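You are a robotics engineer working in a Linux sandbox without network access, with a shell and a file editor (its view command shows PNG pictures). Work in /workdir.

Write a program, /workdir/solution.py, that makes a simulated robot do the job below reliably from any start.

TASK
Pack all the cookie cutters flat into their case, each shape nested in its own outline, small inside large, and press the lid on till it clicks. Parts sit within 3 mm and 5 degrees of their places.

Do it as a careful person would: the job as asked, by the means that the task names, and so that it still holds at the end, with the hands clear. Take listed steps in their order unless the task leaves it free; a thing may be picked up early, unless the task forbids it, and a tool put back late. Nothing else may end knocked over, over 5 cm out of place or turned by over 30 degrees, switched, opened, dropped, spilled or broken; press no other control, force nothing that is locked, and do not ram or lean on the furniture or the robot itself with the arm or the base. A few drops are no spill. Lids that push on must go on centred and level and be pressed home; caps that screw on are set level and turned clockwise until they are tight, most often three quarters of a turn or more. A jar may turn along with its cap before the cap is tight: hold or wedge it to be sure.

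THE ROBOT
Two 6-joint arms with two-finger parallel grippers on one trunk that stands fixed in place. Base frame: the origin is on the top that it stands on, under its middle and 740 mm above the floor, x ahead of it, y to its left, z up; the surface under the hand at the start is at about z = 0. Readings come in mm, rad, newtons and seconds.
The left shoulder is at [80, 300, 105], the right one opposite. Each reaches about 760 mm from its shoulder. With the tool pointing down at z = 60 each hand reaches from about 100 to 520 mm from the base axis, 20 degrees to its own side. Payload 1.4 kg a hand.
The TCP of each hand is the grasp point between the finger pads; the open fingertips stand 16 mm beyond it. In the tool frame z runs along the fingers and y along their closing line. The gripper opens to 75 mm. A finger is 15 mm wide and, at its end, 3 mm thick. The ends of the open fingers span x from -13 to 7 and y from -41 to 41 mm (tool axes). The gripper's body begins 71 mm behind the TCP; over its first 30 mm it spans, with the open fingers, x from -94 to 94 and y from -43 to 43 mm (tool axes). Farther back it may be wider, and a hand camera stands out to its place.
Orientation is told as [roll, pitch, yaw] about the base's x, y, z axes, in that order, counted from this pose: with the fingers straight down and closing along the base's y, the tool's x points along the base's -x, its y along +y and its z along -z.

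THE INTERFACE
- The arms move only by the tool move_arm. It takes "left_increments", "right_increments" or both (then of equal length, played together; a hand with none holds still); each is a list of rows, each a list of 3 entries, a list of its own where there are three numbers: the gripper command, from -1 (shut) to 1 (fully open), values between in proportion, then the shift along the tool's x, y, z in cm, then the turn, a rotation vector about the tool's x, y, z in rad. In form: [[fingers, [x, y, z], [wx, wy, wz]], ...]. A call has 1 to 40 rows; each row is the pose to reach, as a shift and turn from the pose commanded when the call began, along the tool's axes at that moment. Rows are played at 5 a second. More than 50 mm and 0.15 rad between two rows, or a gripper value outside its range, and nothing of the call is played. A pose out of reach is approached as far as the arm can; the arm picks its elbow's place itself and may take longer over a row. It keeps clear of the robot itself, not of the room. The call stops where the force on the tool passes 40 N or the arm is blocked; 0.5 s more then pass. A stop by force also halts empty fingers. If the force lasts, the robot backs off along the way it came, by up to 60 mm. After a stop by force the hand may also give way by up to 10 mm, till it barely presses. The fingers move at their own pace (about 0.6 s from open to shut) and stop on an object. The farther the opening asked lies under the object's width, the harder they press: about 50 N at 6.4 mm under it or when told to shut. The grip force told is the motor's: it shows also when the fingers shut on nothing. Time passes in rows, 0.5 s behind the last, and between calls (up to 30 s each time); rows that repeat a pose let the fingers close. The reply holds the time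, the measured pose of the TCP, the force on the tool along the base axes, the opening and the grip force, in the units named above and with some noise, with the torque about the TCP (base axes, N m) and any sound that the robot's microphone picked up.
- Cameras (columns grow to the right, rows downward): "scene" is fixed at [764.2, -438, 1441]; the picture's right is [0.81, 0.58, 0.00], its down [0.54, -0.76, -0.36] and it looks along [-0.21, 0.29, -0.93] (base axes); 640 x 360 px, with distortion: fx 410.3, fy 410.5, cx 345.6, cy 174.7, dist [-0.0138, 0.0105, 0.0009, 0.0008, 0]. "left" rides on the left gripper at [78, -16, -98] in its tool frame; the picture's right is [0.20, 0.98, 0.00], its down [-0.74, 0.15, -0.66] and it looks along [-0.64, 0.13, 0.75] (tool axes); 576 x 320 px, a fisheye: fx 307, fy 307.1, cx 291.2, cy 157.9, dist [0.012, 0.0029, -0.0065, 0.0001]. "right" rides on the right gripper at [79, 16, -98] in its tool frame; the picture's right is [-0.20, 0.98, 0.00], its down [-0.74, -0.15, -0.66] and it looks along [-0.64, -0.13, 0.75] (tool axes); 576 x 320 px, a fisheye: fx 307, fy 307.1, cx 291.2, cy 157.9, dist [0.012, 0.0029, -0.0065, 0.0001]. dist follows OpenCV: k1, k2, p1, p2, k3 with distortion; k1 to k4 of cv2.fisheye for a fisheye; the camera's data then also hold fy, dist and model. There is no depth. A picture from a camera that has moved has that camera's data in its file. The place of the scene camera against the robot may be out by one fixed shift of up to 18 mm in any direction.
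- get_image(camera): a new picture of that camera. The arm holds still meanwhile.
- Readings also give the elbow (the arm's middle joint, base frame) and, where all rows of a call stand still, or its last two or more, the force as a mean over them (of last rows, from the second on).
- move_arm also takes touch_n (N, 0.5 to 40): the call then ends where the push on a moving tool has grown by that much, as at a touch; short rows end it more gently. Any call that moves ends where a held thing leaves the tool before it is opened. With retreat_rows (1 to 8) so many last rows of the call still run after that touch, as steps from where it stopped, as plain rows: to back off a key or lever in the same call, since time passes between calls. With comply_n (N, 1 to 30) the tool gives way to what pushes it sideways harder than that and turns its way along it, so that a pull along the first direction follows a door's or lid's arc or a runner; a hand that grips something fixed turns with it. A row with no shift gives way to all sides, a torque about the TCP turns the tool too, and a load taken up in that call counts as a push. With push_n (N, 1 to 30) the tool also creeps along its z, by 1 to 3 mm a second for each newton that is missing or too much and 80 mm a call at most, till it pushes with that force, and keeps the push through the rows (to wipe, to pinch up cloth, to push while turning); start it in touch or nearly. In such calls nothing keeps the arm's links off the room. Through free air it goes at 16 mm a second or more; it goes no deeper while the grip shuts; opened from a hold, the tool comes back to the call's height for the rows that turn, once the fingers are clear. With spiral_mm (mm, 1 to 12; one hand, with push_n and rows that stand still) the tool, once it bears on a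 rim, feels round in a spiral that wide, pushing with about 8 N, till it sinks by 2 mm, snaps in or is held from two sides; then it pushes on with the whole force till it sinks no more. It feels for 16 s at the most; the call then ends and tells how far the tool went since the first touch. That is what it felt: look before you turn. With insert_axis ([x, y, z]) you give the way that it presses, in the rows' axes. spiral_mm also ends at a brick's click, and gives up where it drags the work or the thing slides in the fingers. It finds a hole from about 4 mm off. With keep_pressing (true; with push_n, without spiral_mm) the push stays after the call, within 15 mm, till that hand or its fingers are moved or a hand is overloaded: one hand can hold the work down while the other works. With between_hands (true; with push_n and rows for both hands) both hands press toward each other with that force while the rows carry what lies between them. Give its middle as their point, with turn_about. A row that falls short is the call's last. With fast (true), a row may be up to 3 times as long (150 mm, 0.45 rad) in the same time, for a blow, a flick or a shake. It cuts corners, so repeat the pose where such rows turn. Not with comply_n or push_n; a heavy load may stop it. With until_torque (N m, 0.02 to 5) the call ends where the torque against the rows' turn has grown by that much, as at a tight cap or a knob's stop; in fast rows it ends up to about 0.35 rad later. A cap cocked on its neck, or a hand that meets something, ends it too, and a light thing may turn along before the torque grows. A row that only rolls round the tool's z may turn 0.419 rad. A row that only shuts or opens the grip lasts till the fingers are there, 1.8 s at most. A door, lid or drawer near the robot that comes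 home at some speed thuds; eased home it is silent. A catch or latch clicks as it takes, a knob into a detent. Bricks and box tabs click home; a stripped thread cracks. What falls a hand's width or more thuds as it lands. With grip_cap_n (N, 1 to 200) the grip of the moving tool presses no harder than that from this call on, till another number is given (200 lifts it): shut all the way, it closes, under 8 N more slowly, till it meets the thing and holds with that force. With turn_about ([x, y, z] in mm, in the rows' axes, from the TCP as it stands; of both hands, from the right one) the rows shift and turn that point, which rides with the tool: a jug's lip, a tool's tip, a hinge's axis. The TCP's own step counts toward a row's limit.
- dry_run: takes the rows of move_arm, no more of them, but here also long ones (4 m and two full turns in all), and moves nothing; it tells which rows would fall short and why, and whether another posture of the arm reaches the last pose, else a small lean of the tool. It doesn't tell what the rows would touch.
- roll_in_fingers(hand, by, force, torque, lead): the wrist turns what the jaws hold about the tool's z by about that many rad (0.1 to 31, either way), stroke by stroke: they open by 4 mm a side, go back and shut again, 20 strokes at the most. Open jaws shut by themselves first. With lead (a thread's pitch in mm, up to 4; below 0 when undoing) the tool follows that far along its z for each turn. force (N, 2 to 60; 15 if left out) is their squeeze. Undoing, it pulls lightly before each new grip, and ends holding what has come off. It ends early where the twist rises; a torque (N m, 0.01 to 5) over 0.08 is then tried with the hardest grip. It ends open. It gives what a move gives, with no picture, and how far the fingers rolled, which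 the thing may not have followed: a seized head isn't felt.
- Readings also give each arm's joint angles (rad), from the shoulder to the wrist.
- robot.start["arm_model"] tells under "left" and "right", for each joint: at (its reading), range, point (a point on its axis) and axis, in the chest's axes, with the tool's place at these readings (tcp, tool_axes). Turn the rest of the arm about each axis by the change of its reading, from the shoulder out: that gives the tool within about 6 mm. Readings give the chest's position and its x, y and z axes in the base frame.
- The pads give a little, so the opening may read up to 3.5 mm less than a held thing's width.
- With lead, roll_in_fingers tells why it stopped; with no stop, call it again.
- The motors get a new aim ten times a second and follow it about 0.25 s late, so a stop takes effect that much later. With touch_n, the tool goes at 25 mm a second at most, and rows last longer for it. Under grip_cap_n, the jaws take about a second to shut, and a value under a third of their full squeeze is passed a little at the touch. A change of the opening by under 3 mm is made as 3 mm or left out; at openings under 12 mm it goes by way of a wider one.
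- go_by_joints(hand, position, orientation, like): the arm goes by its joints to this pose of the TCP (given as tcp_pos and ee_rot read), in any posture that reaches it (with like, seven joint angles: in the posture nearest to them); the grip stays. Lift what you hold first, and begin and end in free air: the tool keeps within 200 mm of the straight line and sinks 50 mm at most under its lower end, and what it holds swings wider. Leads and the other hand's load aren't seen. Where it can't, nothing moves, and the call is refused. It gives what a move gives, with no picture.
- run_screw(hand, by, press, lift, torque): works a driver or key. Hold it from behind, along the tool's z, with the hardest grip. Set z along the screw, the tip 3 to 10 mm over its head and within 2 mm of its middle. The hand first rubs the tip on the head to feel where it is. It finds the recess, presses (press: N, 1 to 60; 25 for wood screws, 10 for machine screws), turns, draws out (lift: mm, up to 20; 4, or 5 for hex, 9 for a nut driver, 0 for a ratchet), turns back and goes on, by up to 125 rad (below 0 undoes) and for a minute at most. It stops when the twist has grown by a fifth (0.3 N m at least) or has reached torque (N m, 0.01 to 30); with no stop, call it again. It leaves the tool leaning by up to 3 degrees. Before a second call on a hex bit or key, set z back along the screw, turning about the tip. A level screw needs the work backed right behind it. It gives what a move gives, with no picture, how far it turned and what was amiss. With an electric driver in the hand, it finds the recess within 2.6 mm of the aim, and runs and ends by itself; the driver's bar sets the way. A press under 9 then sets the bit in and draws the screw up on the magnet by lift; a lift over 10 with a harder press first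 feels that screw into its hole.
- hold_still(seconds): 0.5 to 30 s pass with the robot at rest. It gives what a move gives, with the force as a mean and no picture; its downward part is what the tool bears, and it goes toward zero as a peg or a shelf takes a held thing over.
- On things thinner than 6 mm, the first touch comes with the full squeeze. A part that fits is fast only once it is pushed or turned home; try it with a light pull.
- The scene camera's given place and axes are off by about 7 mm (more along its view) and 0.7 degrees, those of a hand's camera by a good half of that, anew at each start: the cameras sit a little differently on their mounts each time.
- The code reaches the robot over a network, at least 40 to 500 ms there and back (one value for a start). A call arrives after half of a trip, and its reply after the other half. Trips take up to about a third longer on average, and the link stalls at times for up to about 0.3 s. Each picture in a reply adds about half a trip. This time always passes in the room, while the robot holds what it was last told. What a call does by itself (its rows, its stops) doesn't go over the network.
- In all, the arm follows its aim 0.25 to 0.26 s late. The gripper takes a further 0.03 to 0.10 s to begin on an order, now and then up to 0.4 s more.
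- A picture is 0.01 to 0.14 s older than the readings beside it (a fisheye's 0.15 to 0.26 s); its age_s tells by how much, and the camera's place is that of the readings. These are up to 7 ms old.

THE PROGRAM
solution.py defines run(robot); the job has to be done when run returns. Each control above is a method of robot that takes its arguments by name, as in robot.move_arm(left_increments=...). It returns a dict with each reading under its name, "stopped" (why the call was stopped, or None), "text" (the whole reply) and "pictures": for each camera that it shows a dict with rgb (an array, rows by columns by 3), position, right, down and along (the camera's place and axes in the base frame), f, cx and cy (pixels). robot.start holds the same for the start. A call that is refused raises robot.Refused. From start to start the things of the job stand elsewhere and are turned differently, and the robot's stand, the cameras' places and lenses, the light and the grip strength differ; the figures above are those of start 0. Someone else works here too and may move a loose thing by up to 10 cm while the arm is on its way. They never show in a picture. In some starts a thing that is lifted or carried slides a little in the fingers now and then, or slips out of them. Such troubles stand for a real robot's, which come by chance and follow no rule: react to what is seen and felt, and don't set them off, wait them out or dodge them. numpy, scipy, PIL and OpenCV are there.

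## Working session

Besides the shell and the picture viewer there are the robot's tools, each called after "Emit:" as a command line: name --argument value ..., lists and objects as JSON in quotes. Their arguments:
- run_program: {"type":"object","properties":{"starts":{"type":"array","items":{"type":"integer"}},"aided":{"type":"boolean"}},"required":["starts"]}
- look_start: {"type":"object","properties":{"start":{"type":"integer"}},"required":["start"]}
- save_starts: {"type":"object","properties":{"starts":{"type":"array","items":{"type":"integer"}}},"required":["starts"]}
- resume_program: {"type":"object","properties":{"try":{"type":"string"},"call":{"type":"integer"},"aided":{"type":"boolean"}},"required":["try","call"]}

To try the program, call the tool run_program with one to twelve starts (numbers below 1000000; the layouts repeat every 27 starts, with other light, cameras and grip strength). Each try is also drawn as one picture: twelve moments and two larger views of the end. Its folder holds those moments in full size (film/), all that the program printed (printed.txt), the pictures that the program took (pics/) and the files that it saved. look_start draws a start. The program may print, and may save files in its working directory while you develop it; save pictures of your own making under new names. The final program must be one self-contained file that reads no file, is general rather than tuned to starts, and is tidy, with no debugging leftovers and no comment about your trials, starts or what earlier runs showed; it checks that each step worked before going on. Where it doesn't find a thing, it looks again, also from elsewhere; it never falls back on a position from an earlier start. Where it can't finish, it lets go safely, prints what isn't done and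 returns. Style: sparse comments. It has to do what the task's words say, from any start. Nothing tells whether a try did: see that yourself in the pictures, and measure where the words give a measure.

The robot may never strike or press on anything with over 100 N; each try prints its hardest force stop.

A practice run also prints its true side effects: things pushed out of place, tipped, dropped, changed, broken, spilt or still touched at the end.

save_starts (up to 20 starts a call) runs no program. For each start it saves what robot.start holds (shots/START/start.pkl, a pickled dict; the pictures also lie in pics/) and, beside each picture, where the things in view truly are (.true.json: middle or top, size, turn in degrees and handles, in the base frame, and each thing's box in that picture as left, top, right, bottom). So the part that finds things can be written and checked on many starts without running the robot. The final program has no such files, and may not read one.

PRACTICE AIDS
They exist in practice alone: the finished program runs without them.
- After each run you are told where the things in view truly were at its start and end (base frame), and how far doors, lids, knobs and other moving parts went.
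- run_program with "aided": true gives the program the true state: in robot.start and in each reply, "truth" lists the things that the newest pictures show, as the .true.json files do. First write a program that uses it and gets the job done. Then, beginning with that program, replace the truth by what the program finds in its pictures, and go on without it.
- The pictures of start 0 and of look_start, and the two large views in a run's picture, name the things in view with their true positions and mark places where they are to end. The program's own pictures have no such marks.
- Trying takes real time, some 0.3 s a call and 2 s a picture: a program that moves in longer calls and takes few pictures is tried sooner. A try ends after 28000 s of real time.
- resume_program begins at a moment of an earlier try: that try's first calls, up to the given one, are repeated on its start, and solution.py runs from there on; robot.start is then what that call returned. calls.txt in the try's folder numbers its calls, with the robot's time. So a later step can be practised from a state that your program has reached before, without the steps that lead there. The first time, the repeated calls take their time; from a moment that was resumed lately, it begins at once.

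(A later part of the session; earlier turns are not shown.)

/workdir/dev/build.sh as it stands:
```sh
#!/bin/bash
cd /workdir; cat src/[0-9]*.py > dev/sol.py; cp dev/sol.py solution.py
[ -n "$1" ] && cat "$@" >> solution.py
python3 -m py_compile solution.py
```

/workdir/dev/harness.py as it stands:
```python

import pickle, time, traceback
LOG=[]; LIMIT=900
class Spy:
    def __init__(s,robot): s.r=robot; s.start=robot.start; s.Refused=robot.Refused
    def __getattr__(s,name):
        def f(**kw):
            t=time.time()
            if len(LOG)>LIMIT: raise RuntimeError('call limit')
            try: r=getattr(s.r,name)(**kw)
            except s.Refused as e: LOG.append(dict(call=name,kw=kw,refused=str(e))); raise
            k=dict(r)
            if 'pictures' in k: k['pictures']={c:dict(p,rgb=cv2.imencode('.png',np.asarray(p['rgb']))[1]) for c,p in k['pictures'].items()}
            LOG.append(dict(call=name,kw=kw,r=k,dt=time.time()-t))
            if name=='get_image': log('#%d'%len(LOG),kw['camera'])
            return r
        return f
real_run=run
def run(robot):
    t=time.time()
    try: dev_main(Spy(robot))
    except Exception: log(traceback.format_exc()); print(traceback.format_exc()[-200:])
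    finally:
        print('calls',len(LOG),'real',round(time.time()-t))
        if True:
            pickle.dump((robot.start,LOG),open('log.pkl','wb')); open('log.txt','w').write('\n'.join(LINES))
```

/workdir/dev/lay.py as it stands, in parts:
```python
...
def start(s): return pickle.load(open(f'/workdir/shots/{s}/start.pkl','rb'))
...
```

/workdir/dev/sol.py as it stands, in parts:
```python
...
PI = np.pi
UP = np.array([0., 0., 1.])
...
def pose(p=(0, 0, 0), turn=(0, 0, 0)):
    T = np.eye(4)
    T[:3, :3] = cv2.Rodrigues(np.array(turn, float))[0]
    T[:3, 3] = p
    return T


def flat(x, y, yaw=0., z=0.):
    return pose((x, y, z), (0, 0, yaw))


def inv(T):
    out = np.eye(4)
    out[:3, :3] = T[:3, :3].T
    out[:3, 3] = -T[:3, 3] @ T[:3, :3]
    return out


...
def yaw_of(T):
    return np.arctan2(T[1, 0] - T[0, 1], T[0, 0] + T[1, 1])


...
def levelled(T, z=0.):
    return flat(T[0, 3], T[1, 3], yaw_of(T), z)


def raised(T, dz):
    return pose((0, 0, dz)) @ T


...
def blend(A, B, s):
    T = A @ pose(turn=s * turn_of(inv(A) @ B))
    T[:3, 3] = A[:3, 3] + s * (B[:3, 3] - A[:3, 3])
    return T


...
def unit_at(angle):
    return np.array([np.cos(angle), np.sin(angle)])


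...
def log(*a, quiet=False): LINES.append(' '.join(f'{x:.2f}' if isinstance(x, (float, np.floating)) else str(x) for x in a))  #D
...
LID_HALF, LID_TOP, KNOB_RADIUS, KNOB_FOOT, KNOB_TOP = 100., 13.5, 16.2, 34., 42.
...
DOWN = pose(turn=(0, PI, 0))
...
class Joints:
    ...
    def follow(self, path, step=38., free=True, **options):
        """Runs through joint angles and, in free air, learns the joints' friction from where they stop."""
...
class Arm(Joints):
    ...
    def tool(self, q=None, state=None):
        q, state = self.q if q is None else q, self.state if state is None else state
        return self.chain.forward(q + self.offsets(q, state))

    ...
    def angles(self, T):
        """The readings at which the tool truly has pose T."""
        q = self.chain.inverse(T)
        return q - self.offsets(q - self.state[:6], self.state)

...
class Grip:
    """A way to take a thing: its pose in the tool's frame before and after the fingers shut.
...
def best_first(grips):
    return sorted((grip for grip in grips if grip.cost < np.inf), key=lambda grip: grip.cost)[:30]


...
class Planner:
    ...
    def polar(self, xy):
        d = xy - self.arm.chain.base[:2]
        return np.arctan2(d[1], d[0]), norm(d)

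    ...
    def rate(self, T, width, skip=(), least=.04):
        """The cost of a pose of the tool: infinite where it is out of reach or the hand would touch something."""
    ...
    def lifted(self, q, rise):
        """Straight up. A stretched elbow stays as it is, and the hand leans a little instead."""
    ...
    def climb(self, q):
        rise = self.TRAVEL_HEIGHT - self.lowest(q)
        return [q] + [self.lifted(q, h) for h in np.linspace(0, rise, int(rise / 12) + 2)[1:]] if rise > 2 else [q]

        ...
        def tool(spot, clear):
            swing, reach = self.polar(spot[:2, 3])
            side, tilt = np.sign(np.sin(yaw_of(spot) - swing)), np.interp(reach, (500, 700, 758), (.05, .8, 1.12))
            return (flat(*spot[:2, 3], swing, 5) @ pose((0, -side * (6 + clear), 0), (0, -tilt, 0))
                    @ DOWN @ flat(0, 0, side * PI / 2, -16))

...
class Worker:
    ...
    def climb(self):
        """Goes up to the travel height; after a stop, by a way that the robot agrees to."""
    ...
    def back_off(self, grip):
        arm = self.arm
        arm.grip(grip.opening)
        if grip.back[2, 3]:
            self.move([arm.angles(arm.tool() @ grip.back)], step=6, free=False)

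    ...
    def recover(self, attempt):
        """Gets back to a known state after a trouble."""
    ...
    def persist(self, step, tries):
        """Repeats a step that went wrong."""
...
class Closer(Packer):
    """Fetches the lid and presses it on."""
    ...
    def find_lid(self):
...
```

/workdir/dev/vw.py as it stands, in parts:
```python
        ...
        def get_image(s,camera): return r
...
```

```bash
cd /workdir/dev; cat > m11.py <<'E'
LIMIT=420
def lid_truth(job):
    r=job.robot.get_image(camera='scene')
    return next(((np.array(t['centre']),t['tilt']) for t in r['truth'] if 'lid' in t['name']),(np.zeros(3),-1))
def dev_main(robot):
    global print
    import builtins; say=builtins.print; print=lambda *a:None
    job=Closer(robot); job.persist(job.prepare,3); table=job.table; res=[]
    table.loose=[]; table.list_cutters=lambda spots:None
    lid=job.find_lid()
    arm,plan=job.arm,job.plan
    V=[(t,l) for t in (1.32,1.14) for l in (3,13,26)]
    rng=np.random.default_rng(int(abs(robot.start['left_tcp_pos'][2])*10))
    try:
      for k in list(rng.permutation(6))+list(rng.permutation(6))+list(rng.permutation(6)):
        tilt,lift=V[k]; force=20 if tilt<1.2 else 10
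        def pinches():
            place=lid.place; swing=plan.polar(place[:2,3])[0]; found=[]
            for side in (-1,1):
                T=(flat(0,0,swing-yaw_of(place)-side*.24)@pose((-3,0,KNOB_FOOT+4),(0,-tilt,0))@DOWN@flat(0,0,side*PI/2,-16))
                found.append(Grip(plan.rate(raised(place@T,6),26,['lid'],.025),inv(T),15,26,back=pose(-32*UP)))
            return best_first(found)
        try:
            lid=job.find_lid()
            grip=job.reach(lid,pinches,job.see_lid)
            if grip is None: res.append('none'); continue
            arm.grip(0,grip_cap_n=force); w0=arm.width; T0=arm.tool(); w1=w2=0; T1=T2=T0; t1=t2=(np.zeros(3),0)
            swing,reach=plan.polar(lid.place[:2,3]); way=np.r_[unit_at(swing),0]
            if w0>8:
                arm.follow([plan.lifted(arm.q,lift)],step=8,free=False); w1=arm.width; T1=arm.tool(); t1=lid_truth(job)
            if w1>8:
                arm.follow([arm.angles(pose(-way*45*s+UP*lift)@T0) for s in np.linspace(0,1,7)[1:]],step=16,free=False)
                w2=arm.width; T2=arm.tool(); t2=lid_truth(job)
            log('TRIAL',tilt,lift,'reach',reach,'gap',w0,w1,w2,'dz',(T1-T0)[2,3],(T2-T0)[2,3],'lid',t1[0][2],t1[1],t2[0][2],t2[1])
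            res.append(f'{tilt}/{lift}:{w2:.0f}')
            if w2>8:
                back=flat(*way[:2]*(752-reach))@T0
                arm.follow([arm.angles(blend(T2,back,s)) for s in (.25,.5,.75,1)],step=16,free=False); table.lid=levelled(arm.tool()@grip.shut)
            job.back_off(grip); job.climb()
        except Trouble as e:
            log('TROUBLE',e); res.append('T'); job.recover(1)
    finally:
      print=say; print(' '.join(res))
E
cd ..; dev/build.sh dev/harness.py dev/m11.py
```

```text
(no output)
```

Emit:
run_program --starts '[23,52,221,26]' --aided true

```text
start 23: the program ran to its end; ended at 523 s after 330 calls; force stops 0; side effects: none; picture: runs/063_start23/film.png
truly, at the start (base frame, mm): large star cutter middle [177.0, 65.0, 11.0], turned 7.0 degrees; medium star cutter middle [204.0, -61.0, 11.0], turned 83.0 degrees; small star cutter middle [214.0, -148.0, 11.0], turned 144.0 degrees; large heart cutter middle [540.0, -544.0, 11.0], turned 43.0 degrees; medium heart cutter middle [274.0, 13.0, 11.0], turned 59.0 degrees; small heart cutter middle [269.0, -303.0, 11.0], turned -57.0 degrees; large round cutter middle [352.0, -370.0, 11.0], turned 169.0 degrees; medium round cutter middle [471.0, 6.0, 11.0], turned 111.0 degrees; small round cutter middle [653.0, -450.0, 11.0], turned 0.0 degrees; tiny round cutter middle [94.0, -45.0, 11.0], turned -60.0 degrees; large square cutter middle [483.0, -462.0, 11.0], turned 106.0 degrees; medium square cutter middle [316.0, -91.0, 11.0], turned 94.0 degrees; small square cutter middle [267.0, 137.0, 11.0], turned -169.0 degrees; cutter case lid middle [756.0, -276.0, 21.0], turned -28.0 degrees; cookie cutter case middle [438.0, -198.0, 18.0], turned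 -45.0 degrees
truly, at the end (base frame, mm): large star cutter middle [177.0, 65.0, 11.0], turned 7.0 degrees; medium star cutter middle [204.0, -61.0, 11.0], turned 83.0 degrees; small star cutter middle [214.0, -148.0, 11.0], turned 144.0 degrees; large heart cutter middle [540.0, -544.0, 11.0], turned 43.0 degrees; medium heart cutter middle [274.0, 13.0, 11.0], turned 59.0 degrees; small heart cutter middle [269.0, -303.0, 11.0], turned -57.0 degrees; large round cutter middle [352.0, -370.0, 11.0], turned 169.0 degrees; medium round cutter middle [471.0, 6.0, 11.0], turned 111.0 degrees; small round cutter middle [653.0, -450.0, 11.0], turned 0.0 degrees; tiny round cutter middle [94.0, -45.0, 11.0], turned -60.0 degrees; large square cutter middle [483.0, -462.0, 11.0], turned 106.0 degrees; medium square cutter middle [316.0, -91.0, 11.0], turned 94.0 degrees; small square cutter middle [267.0, 137.0, 11.0], turned -169.0 degrees; cutter case lid middle [842.0, -264.0, 21.0], turned -30.0 degrees; cookie cutter case middle [438.0, -198.0, 18.0], turned -45.0 degrees
1.14/26:17 1.32/13:15 1.32/3:17 1.14/13:17 1.14/3:16 1.32/26:16 1.32/13:16 1.32/3:0 1.14/3:0 none none 1.32/26:0 none none none none none none
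calls 330 real 552

start 52: the program ran to its end; ended at 923 s after 421 calls; force stops 0; side effects: none; picture: runs/063_start52/film.png
truly, at the start (base frame, mm): large star cutter middle [169.0, 221.0, 11.0], turned -61.0 degrees; medium star cutter middle [460.0, 205.0, 11.0], turned 67.0 degrees; small star cutter middle [265.0, -248.0, 11.0], turned 66.0 degrees; large heart cutter middle [487.0, -303.0, 11.0], turned 59.0 degrees; medium heart cutter middle [386.0, 104.0, 11.0], turned -82.0 degrees; small heart cutter middle [183.0, -138.0, 11.0], turned -25.0 degrees; large round cutter middle [414.0, -377.0, 11.0], turned -128.0 degrees; medium round cutter middle [103.0, -7.0, 11.0], turned -138.0 degrees; small round cutter middle [558.0, -461.0, 11.0], turned 39.0 degrees; tiny round cutter middle [312.0, 145.0, 11.0], turned 52.0 degrees; large square cutter middle [258.0, 11.0, 11.0], turned -17.0 degrees; medium square cutter middle [455.0, -3.0, 11.0], turned -121.0 degrees; small square cutter middle [502.0, 81.0, 11.0], turned -151.0 degrees; cutter case lid middle [759.0, -208.0, 21.0], turned 85.0 degrees; cookie cutter case middle [368.0, -127.0, 18.0], turned -45.0 degrees
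truly, at the end (base frame, mm): large star cutter middle [169.0, 221.0, 11.0], turned -61.0 degrees; medium star cutter middle [460.0, 205.0, 11.0], turned 67.0 degrees; large heart cutter middle [487.0, -303.0, 11.0], turned 59.0 degrees; medium heart cutter middle [386.0, 104.0, 11.0], turned -82.0 degrees; small heart cutter middle [183.0, -138.0, 11.0], turned -25.0 degrees; large round cutter middle [414.0, -377.0, 11.0], turned -128.0 degrees; medium round cutter middle [103.0, -7.0, 11.0], turned -138.0 degrees; small round cutter middle [558.0, -461.0, 11.0], turned 39.0 degrees; tiny round cutter middle [312.0, 145.0, 11.0], turned 52.0 degrees; large square cutter middle [258.0, 11.0, 11.0], turned -17.0 degrees; medium square cutter middle [455.0, -3.0, 11.0], turned -121.0 degrees; small square cutter middle [502.0, 81.0, 11.0], turned -151.0 degrees; cutter case lid middle [795.0, -193.0, 21.0], turned 81.0 degrees; cookie cutter case middle [368.0, -127.0, 18.0], turned -45.0 degrees
1.14/26:17 1.14/3:0 1.32/13:16 1.32/3:16 1.14/13:17 1.32/26:16 1.32/3:16 1.32/26:16 1.14/13:17 1.14/3:17 1.14/26:17 1.32/13:16 1.14/3:16 1.32/26:16
~~~~~~^^^^^^^^^^^^^^^^^^
  File "solution.py", line 2594, in f
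    if len(LOG)>LIMIT: raise RuntimeError('call limit')
                       ^^^^^^^^^^^^^^^^^^^^^^^^^^^^^^^^
RuntimeError: call limit

calls 421 real 896

start 221: the program ran to its end; ended at 651 s after 397 calls; force stops 0; side effects: none; picture: runs/063_start221/film.png
truly, at the start (base frame, mm): large star cutter middle [104.0, 96.0, 11.0], turned -38.0 degrees; medium star cutter middle [197.0, 108.0, 11.0], turned -48.0 degrees; small star cutter middle [428.0, 202.0, 11.0], turned -29.0 degrees; large heart cutter middle [293.0, -328.0, 11.0], turned 124.0 degrees; medium heart cutter middle [220.0, 12.0, 11.0], turned 4.0 degrees; small heart cutter middle [535.0, -23.0, 11.0], turned -62.0 degrees; large round cutter middle [380.0, -513.0, 11.0], turned 33.0 degrees; medium round cutter middle [214.0, -285.0, 11.0], turned -39.0 degrees; small round cutter middle [544.0, -289.0, 11.0], turned -28.0 degrees; tiny round cutter middle [146.0, -239.0, 11.0], turned -107.0 degrees; large square cutter middle [598.0, -428.0, 11.0], turned -106.0 degrees; medium square cutter middle [60.0, -142.0, 11.0], turned 44.0 degrees; small square cutter middle [457.0, 77.0, 11.0], turned 118.0 degrees; cutter case lid middle [721.0, -90.0, 21.0], turned 75.0 degrees; cookie cutter case middle [368.0, -127.0, 18.0], turned -45.0 degrees
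truly, at the end (base frame, mm): large star cutter middle [104.0, 96.0, 11.0], turned -38.0 degrees; medium star cutter middle [197.0, 108.0, 11.0], turned -48.0 degrees; small star cutter middle [428.0, 202.0, 11.0], turned -29.0 degrees; large heart cutter middle [293.0, -328.0, 11.0], turned 124.0 degrees; medium heart cutter middle [220.0, 12.0, 11.0], turned 4.0 degrees; small heart cutter middle [535.0, -23.0, 11.0], turned -62.0 degrees; large round cutter middle [380.0, -513.0, 11.0], turned 33.0 degrees; small round cutter middle [544.0, -289.0, 11.0], turned -28.0 degrees; tiny round cutter middle [146.0, -239.0, 11.0], turned -107.0 degrees; large square cutter middle [598.0, -428.0, 11.0], turned -106.0 degrees; medium square cutter middle [60.0, -142.0, 11.0], turned 44.0 degrees; small square cutter middle [457.0, 77.0, 11.0], turned 118.0 degrees; cutter case lid middle [804.0, -27.0, 21.0], turned 80.0 degrees; cookie cutter case middle [368.0, -127.0, 18.0], turned -45.0 degrees
1.32/3:0 1.14/3:16 T 1.14/26:17 1.32/26:0 1.14/13:17 1.14/26:16 1.32/26:0 1.32/13:0 1.14/3:18 1.32/3:0 1.14/13:0 1.32/3:0 none none none 1.32/26:0 none
calls 397 real 670

start 26: the program ran to its end; ended at 691 s after 371 calls; force stops 0; side effects: none; picture: runs/063_start26/film.png
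truly, at the start (base frame, mm): large star cutter middle [348.0, 142.0, 11.0], turned 92.0 degrees; medium star cutter middle [158.0, 75.0, 11.0], turned 21.0 degrees; small star cutter middle [270.0, 58.0, 11.0], turned -72.0 degrees; large heart cutter middle [250.0, -274.0, 11.0], turned -102.0 degrees; medium heart cutter middle [426.0, 33.0, 11.0], turned -79.0 degrees; small heart cutter middle [444.0, -326.0, 11.0], turned -53.0 degrees; large round cutter middle [556.0, -519.0, 11.0], turned 99.0 degrees; medium round cutter middle [192.0, -182.0, 11.0], turned 169.0 degrees; small round cutter middle [546.0, -220.0, 11.0], turned -104.0 degrees; tiny round cutter middle [304.0, 250.0, 11.0], turned -39.0 degrees; large square cutter middle [472.0, -454.0, 11.0], turned -85.0 degrees; medium square cutter middle [181.0, -72.0, 11.0], turned -140.0 degrees; small square cutter middle [143.0, 189.0, 11.0], turned 92.0 degrees; cutter case lid middle [809.0, -181.0, 21.0], turned 135.0 degrees; cookie cutter case middle [368.0, -127.0, 18.0], turned -45.0 degrees
truly, at the end (base frame, mm): large star cutter middle [348.0, 142.0, 11.0], turned 92.0 degrees; medium star cutter middle [158.0, 75.0, 11.0], turned 21.0 degrees; small star cutter middle [270.0, 58.0, 11.0], turned -72.0 degrees; large heart cutter middle [250.0, -274.0, 11.0], turned -102.0 degrees; medium heart cutter middle [426.0, 33.0, 11.0], turned -79.0 degrees; small heart cutter middle [444.0, -326.0, 11.0], turned -53.0 degrees; large round cutter middle [556.0, -519.0, 11.0], turned 99.0 degrees; medium round cutter middle [192.0, -182.0, 11.0], turned 169.0 degrees; small round cutter middle [546.0, -220.0, 11.0], turned -104.0 degrees; tiny round cutter middle [304.0, 250.0, 11.0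], turned -39.0 degrees; large square cutter middle [472.0, -454.0, 11.0], turned -85.0 degrees; medium square cutter middle [181.0, -72.0, 11.0], turned -140.0 degrees; small square cutter middle [143.0, 189.0, 11.0], turned 92.0 degrees; cutter case lid middle [838.0, -182.0, 21.0], turned 126.0 degrees; cookie cutter case middle [368.0, -127.0, 18.0], turned -45.0 degrees
1.32/13:16 1.32/26:16 none T none none none 1.32/13:16 1.32/26:16 1.14/26:16 1.14/3:17 1.32/3:0 1.32/13:16 1.32/26:16 1.14/3:0 1.32/3:0 none none
calls 371 real 719
```

```bash
cd /workdir; for r in 23 52 221 26; do grep -h "^TRIAL" runs/063_start$r/log.txt | sed "s/^TRIAL/$r/"; done | sort -k3,3n -k2,2 | cut -c1-110
```

```text
221 1.14 3 reach 691.68 gap 17.90 17.90 16.50 dz 1.61 1.74 lid 21.00 0 21.00 0
221 1.14 3 reach 710.34 gap 18.00 17.90 17.90 dz 2.26 1.41 lid 21.00 0 21.00 0
23 1.14 3 reach 757.11 gap 17.90 17.70 16.30 dz 1.89 1.68 lid 21.00 0 21.00 0
23 1.14 3 reach 773.71 gap 0.00 0 0 dz 0.00 0.00 lid 0.00 0 0.00 0
26 1.14 3 reach 763.84 gap 17.00 16.80 0.00 dz 2.03 -1.05 lid 21.00 0 21.00 0
26 1.14 3 reach 766.72 gap 18.30 17.80 16.60 dz 2.12 2.28 lid 21.00 0 21.00 0
52 1.14 3 reach 759.09 gap 17.90 17.90 16.70 dz 1.42 1.17 lid 21.00 0 21.00 0
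52 1.14 3 reach 762.82 gap 17.90 17.90 16.30 dz 1.65 1.44 lid 21.00 0 21.00 0
52 1.14 3 reach 773.41 gap 14.80 0.00 0 dz -9.99 0.00 lid 21.00 0 0.00 0
221 1.32 3 reach 696.94 gap 17.20 17.20 0.00 dz 1.73 0.98 lid 21.00 0 21.00 0
221 1.32 3 reach 760.34 gap 15.60 15.50 0.00 dz 2.08 -2.87 lid 21.00 0 21.00 0
221 1.32 3 reach 781.86 gap 17.20 16.70 0.00 dz 2.28 -4.31 lid 21.00 0 21.00 0
23 1.32 3 reach 724.24 gap 17.00 16.80 16.80 dz 1.84 1.08 lid 21.00 0 21.00 0
23 1.32 3 reach 764.39 gap 16.80 16.80 0.00 dz 1.65 -5.26 lid 21.00 0 21.00 0
26 1.32 3 reach 759.14 gap 17.00 17.00 0.00 dz 2.32 -2.29 lid 21.00 0 21.00 0
26 1.32 3 reach 778.25 gap 17.20 17.00 0.00 dz 2.49 -3.87 lid 21.00 0 21.00 0
52 1.32 3 reach 760.74 gap 17.10 16.70 16.30 dz 1.63 1.30 lid 21.00 0 21.00 0
52 1.32 3 reach 760.78 gap 17.10 16.70 16.30 dz 2.07 1.45 lid 21.00 0 21.00 0
221 1.14 13 reach 731.07 gap 17.70 17.50 17.20 dz 2.64 2.25 lid 21.00 0 21.00 0
221 1.14 13 reach 771.26 gap 16.30 0.00 0 dz 10.23 0.00 lid 21.00 0 0.00 0
23 1.14 13 reach 760.21 gap 17.90 17.70 16.60 dz 2.39 2.15 lid 21.00 0 21.00 0
52 1.14 13 reach 758.63 gap 17.90 17.90 17.10 dz 2.22 2.10 lid 21.00 0 21.00 0
52 1.14 13 reach 759.38 gap 17.90 17.50 16.70 dz 2.22 1.95 lid 21.00 0 21.00 0
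221 1.32 13 reach 715.19 gap 17.00 16.30 0.00 dz 3.14 8.63 lid 21.00 0 21.00 0
23 1.32 13 reach 714.86 gap 16.10 15.90 15.40 dz 2.54 2.09 lid 21.00 0 21.00 0
23 1.32 13 reach 762.52 gap 17.00 16.80 16.10 dz 2.96 2.18 lid 21.00 0 21.00 0
26 1.32 13 reach 759.74 gap 17.20 16.80 16.40 dz 3.43 3.58 lid 21.00 0 21.00 0
26 1.32 13 reach 760.67 gap 17.00 16.80 16.40 dz 3.30 3.11 lid 21.00 0 21.00 0
26 1.32 13 reach 774.64 gap 17.00 16.80 16.20 dz 3.31 3.39 lid 21.00 0 21.00 0
52 1.32 13 reach 762.09 gap 16.70 16.30 16.00 dz 2.44 1.81 lid 21.00 0 21.00 0
52 1.32 13 reach 778.62 gap 16.30 16.00 15.60 dz 2.46 2.40 lid 21.00 0 21.00 0
221 1.14 26 reach 704.51 gap 17.90 17.30 16.80 dz 7.20 7.38 lid 24.00 1 25.00 2
221 1.14 26 reach 746.80 gap 18.00 17.50 16.30 dz 8.65 8.05 lid 26.00 2 25.00 2
23 1.14 26 reach 705.55 gap 17.70 17.20 16.80 dz 8.28 6.33 lid 26.00 2 25.00 2
26 1.14 26 reach 761.70 gap 18.10 17.60 16.40 dz 5.57 7.86 lid 22.00 1 24.00 2
52 1.14 26 reach 720.66 gap 17.90 17.50 17.10 dz 8.24 8.77 lid 27.00 3 27.00 3
52 1.14 26 reach 758.71 gap 17.90 17.90 16.70 dz 4.02 6.81 lid 23.00 1 25.00 2
221 1.32 26 reach 713.25 gap 16.00 1.90 0 dz 20.96 0.00 lid 21.00 0 0.00 0
221 1.32 26 reach 714.49 gap 16.30 15.60 0.00 dz 8.87 23.29 lid 26.00 2 21.00 0
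221 1.32 26 reach 784.50 gap 16.70 14.30 0.00 dz 8.59 14.29 lid 21.00 0 21.00 0
23 1.32 26 reach 760.66 gap 16.80 16.60 16.10 dz 3.56 2.99 lid 21.00 0 21.00 0
23 1.32 26 reach 784.08 gap 16.60 16.30 0.00 dz 3.50 21.64 lid 21.00 0 21.00 0
26 1.32 26 reach 760.08 gap 16.80 16.60 16.20 dz 4.84 4.40 lid 21.00 0 21.00 0
26 1.32 26 reach 760.97 gap 17.00 16.80 16.40 dz 4.50 4.65 lid 21.00 0 21.00 0
26 1.32 26 reach 765.65 gap 16.80 16.80 16.40 dz 6.45 5.05 lid 22.00 1 21.00 0
52 1.32 26 reach 758.24 gap 17.10 16.70 16.30 dz 3.36 2.94 lid 21.00 0 21.00 0
52 1.32 26 reach 760.43 gap 17.10 16.70 16.30 dz 3.27 3.13 lid 21.00 0 21.00 0
52 1.32 26 reach 771.33 gap 17.10 16.70 16.30 dz 3.21 2.86 lid 21.00 0 21.00 0
```

```bash
cd /workdir; ls; wc -l src/*.py; cat src/80_lid.py
```

```text
__pycache__
dev
pics
runs
sets
shots
solution.py
src
src_bak_016
src_bak_024
src_bak_027
src_bak_028
src_bak_038
src_bak_041
src_bak_042
src_bak_044
src_bak_047
src_bak_052
src_bak_060
start0
   124 src/10_head.py
     3 src/15_log.py
   139 src/20_parts.py
   225 src/30_view.py
    67 src/40_kin.py
   331 src/50_arm.py
   106 src/60_table.py
   543 src/62_plan.py
   543 src/70_hand.py
   308 src/75_pack.py
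   184 src/80_lid.py
    12 src/90_run.py
  2585 total
class Closer(Packer):
    """Fetches the lid and presses it on."""

    def __init__(self, robot):
        super().__init__(robot)
        self.clicked = False

    def see_lid(self, lid, view=None, wide=False):
        view, back = view or self.look(), inv(self.arm.camera())
        start, others = back @ lid.place, [(case_body(), back @ self.table.case)] if lid.place[2, 3] < 8 else []
        fit = view.fit(lid.body, start, (15, 15, 4, .03, .03, .1), ROUGH, others)
        for height, lean in ((0, .08), (17, .2), (CASE_RIM, .2)):
            if fit.good(.7, 50) and not (wide and height == 0):
                break
            starts = [view.slide(lid.body, back @ levelled(lid.place, height) @ flat(0, 0, turn), 60)
                      for turn in np.arange(-5, 6) * .14]
            fit = max([view.fit(lid.body, T, (25, 25, 15, lean, lean, .1), ROUGH, others * (height == 0)) for T in starts] + [fit],
                      key=lambda f: f.count)
        log('lid', fit.share, fit.count, twist(inv(start) @ fit.place) * [1, 1, 1, 1e3, 1e3, 1e3])  #D
        if not fit.good(.55, 50):
            self.table.trust['lid'] = .35
            raise Trouble('the lid is not where it was')
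        place = self.arm.camera() @ fit.place
        if tilt_of(place) < .08 and (place[2, 3] < 10 or gap(place, self.table.case)[0] > 200):
            self.arm.learn('thing', fit, wide)
            place = self.arm.camera() @ fit.place
            place = levelled(place, np.clip(place[2, 3], -3, 3))
        self.table.add(lid, place)

    def find_lid(self):
        table = self.table
        for attempt in range(4):
            if table.lid is not None:
                lid = Lid(table.lid)
                try:
                    self.see_lid(lid, self.go_and_look(apply(lid.place, LID_TOP * UP), attempt, heights=(110, 150, 200)), True)
                    return lid
                except Trouble as trouble:
                    print(f'Looking again: {trouble}.')
            self.stand_back(attempt)
        raise Trouble('the lid was not found')

    def drag(self, lid, steep):
        """Pinches the rim of a far lid's knob and slides the lid nearer. False if this arm cannot."""
        arm, plan = self.arm, self.plan
        grip = self.reach(lid, lambda: (g for g in plan.knob_pinches(lid.place, steep)[:8] if plan.lane(lid.place, g)), self.see_lid)
        if grip is None:
            return False
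        lane = plan.lane(lid.place, grip)
        if lane:
            self.shut(lid, grip, 20. if steep else 10.)
            arm.follow([arm.angles(T) for T in lane], step=16, free=False)
            self.table.lid = levelled(arm.tool() @ grip.shut)
            log('dragged', self.table.lid[:2, 3], arm.width, arm.tool()[2, 3] - lane[-1][2, 3])  #D
        self.back_off(grip)
        self.climb()
        return True

    def push(self, lid):
        """Pushes a far lid from the side with the shut fingers. False if that gains nothing."""
        arm = self.arm
        for poses, place in itertools.islice(self.plan.lid_pushes(levelled(lid.place)), 6):
            stroke, tip = [arm.angles(T) for T in poses], pose(apply(poses[0], 16 * UP))
            path = self.way_to(self.plan.lifted(stroke[0], 30), stroke)
            if path:
                arm.opening = 0
                self.travel(path)
                self.move([self.plan.lifted(stroke[0], rise) for rise in (20, 10, 0)], step=12, free=False)
                arm.sink(inv(poses[0]) @ tip, tip)
                log('push from', arm.miss(np.eye(4), poses[0])[:3], apply(arm.tool(), (0, 0, 16)), 'lid', lid.place[:2, 3], yaw_of(lid.place), self.plan.polar(lid.place[:2, 3])[1])  #D
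                self.table.lid = place
                self.move(stroke[1:], step=8, free=False)
                log('push to', arm.miss(np.eye(4), poses[-1])[:3], apply(arm.tool(), (0, 0, 16)), 'lid', place[:2, 3], yaw_of(place), self.plan.polar(place[:2, 3])[1])  #D
                self.move([arm.angles(arm.tool() @ pose((-8, 0, 0)))], step=8, free=False)
                self.climb()
                return True
        return False

    def take_lid(self):
        """Picks the lid up, after bringing it nearer if it is far. False if this arm gets no further."""
        for attempt in range(14):
            lid = self.find_lid()
            if self.pick(lid, lambda: self.plan.knob_grips(lid.place), self.see_lid):
                return True
            if not (attempt % 4 == 3 and self.push(lid) or self.drag(lid, steep=True) or attempt < 4 and self.push(lid)
                    or not self.nearer_to_idle(lid) and self.drag(lid, steep=False)):
                return False
        raise Trouble('the lid could not be brought near')

    def fetch_lid(self):
        """Ends with the lid in a grip that suits the case."""
        for regrips in range(6):
            if self.held is not None:
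                suits = tilt_of(self.grasp @ DOWN) < .38 and self.plan.lid_seats(inv(self.grasp)).min() < np.inf
                if self.arm is self.main and self.attempts < 3 and (suits or regrips > 3):
                    return
                self.set_aside(lambda place: any(grip.cost < 50 for grip in self.plan.knob_grips(place)))
            if self.arm is not self.main:
                self.change_arms()
            if not self.take_lid() and self.nearer_to_idle(Lid(self.table.lid)):
                self.change_arms()
                self.take_lid()
            if self.held is None:
                raise Trouble('the lid is out of reach')
        raise Trouble('the lid could not be gripped well')

    def sight_case(self, seat):
        """The held lid hides the case, so this looks at it from either side."""
        arm, plan = self.arm, self.plan
        arm.loosen()
        over, seen = raised(seat, 16) @ inv(self.grasp), 0
        for side in (1, -1):
            shifts = [np.r_[distance * unit_at(side * angle), 0] for distance in (190, 160, 220) for angle in (1.4, 1.1, 1.7, .7)]
            poses = [pose(levelled(over @ DOWN)[:3, :3] @ (shift * [-1, 1, 1])) @ over for shift in shifts]
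            if self.go_to_first([T for T in poses if plan.rate(T, arm.width) < 4]):
                view = self.look()
                self.see_held(view)
                seen += self.see_case(view, wide=True) is not None
        if not seen:
            raise Trouble('the case is not where it was')

    def seat_lid(self, attempt):
        """Hooks a lowered corner of the lid over the case, draws it against the walls and levels the lid."""
        arm, plan, table = self.arm, self.plan, self.table
        turns = [flat(0, 0, k * PI / 2, CASE_RIM) for k in range(4)]
        margins = np.array([arm.margin(table.case @ T @ inv(self.grasp)) for T in turns])
        turn = turns[np.argmin(np.minimum(plan.lid_seats(inv(self.grasp)), 99 - margins))]
        self.sight_case(table.case @ turn)
        seat = table.case @ turn
        ways = [np.r_[unit_at(PI / 4 + corner * PI / 2), 0] for corner in attempt + np.arange(4)]
        way = max(ways, key=lambda way: min(plan.clearance(arm.angles(seat @ pose(12 * way) @ inv(self.grasp))), 15))

        def lid_at(out, height, lean):
            return seat @ pose(out * way + height * UP, lean * np.cross(UP, way))

        if not self.go_to_first([lid_at(9, 20, .06) @ inv(self.grasp)]):
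            raise Trouble('there is no clear way to the case')
        self.see_held(self.look())
        self.move([arm.angles(lid_at(9, 6, .06) @ inv(self.grasp))], step=8)
        arm.heard, tolerance = '', np.array([1.2, 1.2, 1, .012, .012, .006])
        for goal in (lid_at(9, 1.5, .06), lid_at(2, 1.5, .06)):
            arm.trim(self.grasp, goal, tolerance)
            log('seat', arm.miss(self.grasp, goal) * [1, 1, 1, 1e3, 1e3, 1e3])  #D
        for goal in (lid_at(-4, 1, .06), lid_at(-4, -3, .03), lid_at(-2, -8, 0)):
            self.move([arm.angles(goal @ inv(self.grasp))], step=4, free=False)
            log('seat', arm.miss(self.grasp, seat) * [1, 1, 1, 1e3, 1e3, 1e3])  #D
        return seat

    def press_lid(self, seat):
        """Settles the lid with a wiggle, then presses harder and harder till it clicks."""
        arm = self.arm

        def press(q, force, step):
            order = arm.pressed(q, force)
            arm.play(arm.spaced([arm.aim, order], step, False) + [order])
            log('press', force, arm.miss(self.grasp, seat) * [1, 1, 1, 1e3, 1e3, 1e3], arm.reply[arm.side + '_force'], arm.heard)  #D
            self.clicked = 'snap' in arm.heard or 'click' in arm.heard

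        rest = arm.angles(raised(seat, -8) @ inv(self.grasp))
        for turn in (0, .03, -.03, 0):
            press(rest + [0, 0, 0, 0, 0, turn], 5, 6)
        seated, rest = arm.miss(self.grasp, seat)[2] < -6.5, arm.q
        for force in (14, 20, 26, 32, 38, 46, 56):
            if seated and not self.clicked and arm.width > 20:
                press(rest, force, 9)
        arm.play(arm.spaced([arm.aim, arm.q], 14, False))
        if not self.clicked:
            raise Trouble('the lid did not click' if seated else 'the lid did not settle on the case')

    def close(self):
        if not self.clicked:
            self.fetch_lid()
            self.attempts += 1
            self.press_lid(self.seat_lid(len(self.plan.shunned)))
        if self.held is not None:
            self.let_go(50)
        self.climb()
        lid = Lid(raised(self.table.case, CASE_RIM - 11))
        self.see_lid(lid, self.go_and_look(apply(lid.place, LID_TOP * UP), len(self.plan.shunned), heights=(150, 200)))
        log('END', twist(inv(self.table.case) @ lid.place))  #D
        if gap(lid.place, self.table.case)[0] > 45 or tilt_of(lid.place) > .06:
            raise Trouble('the lid does not lie level on the case')
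```

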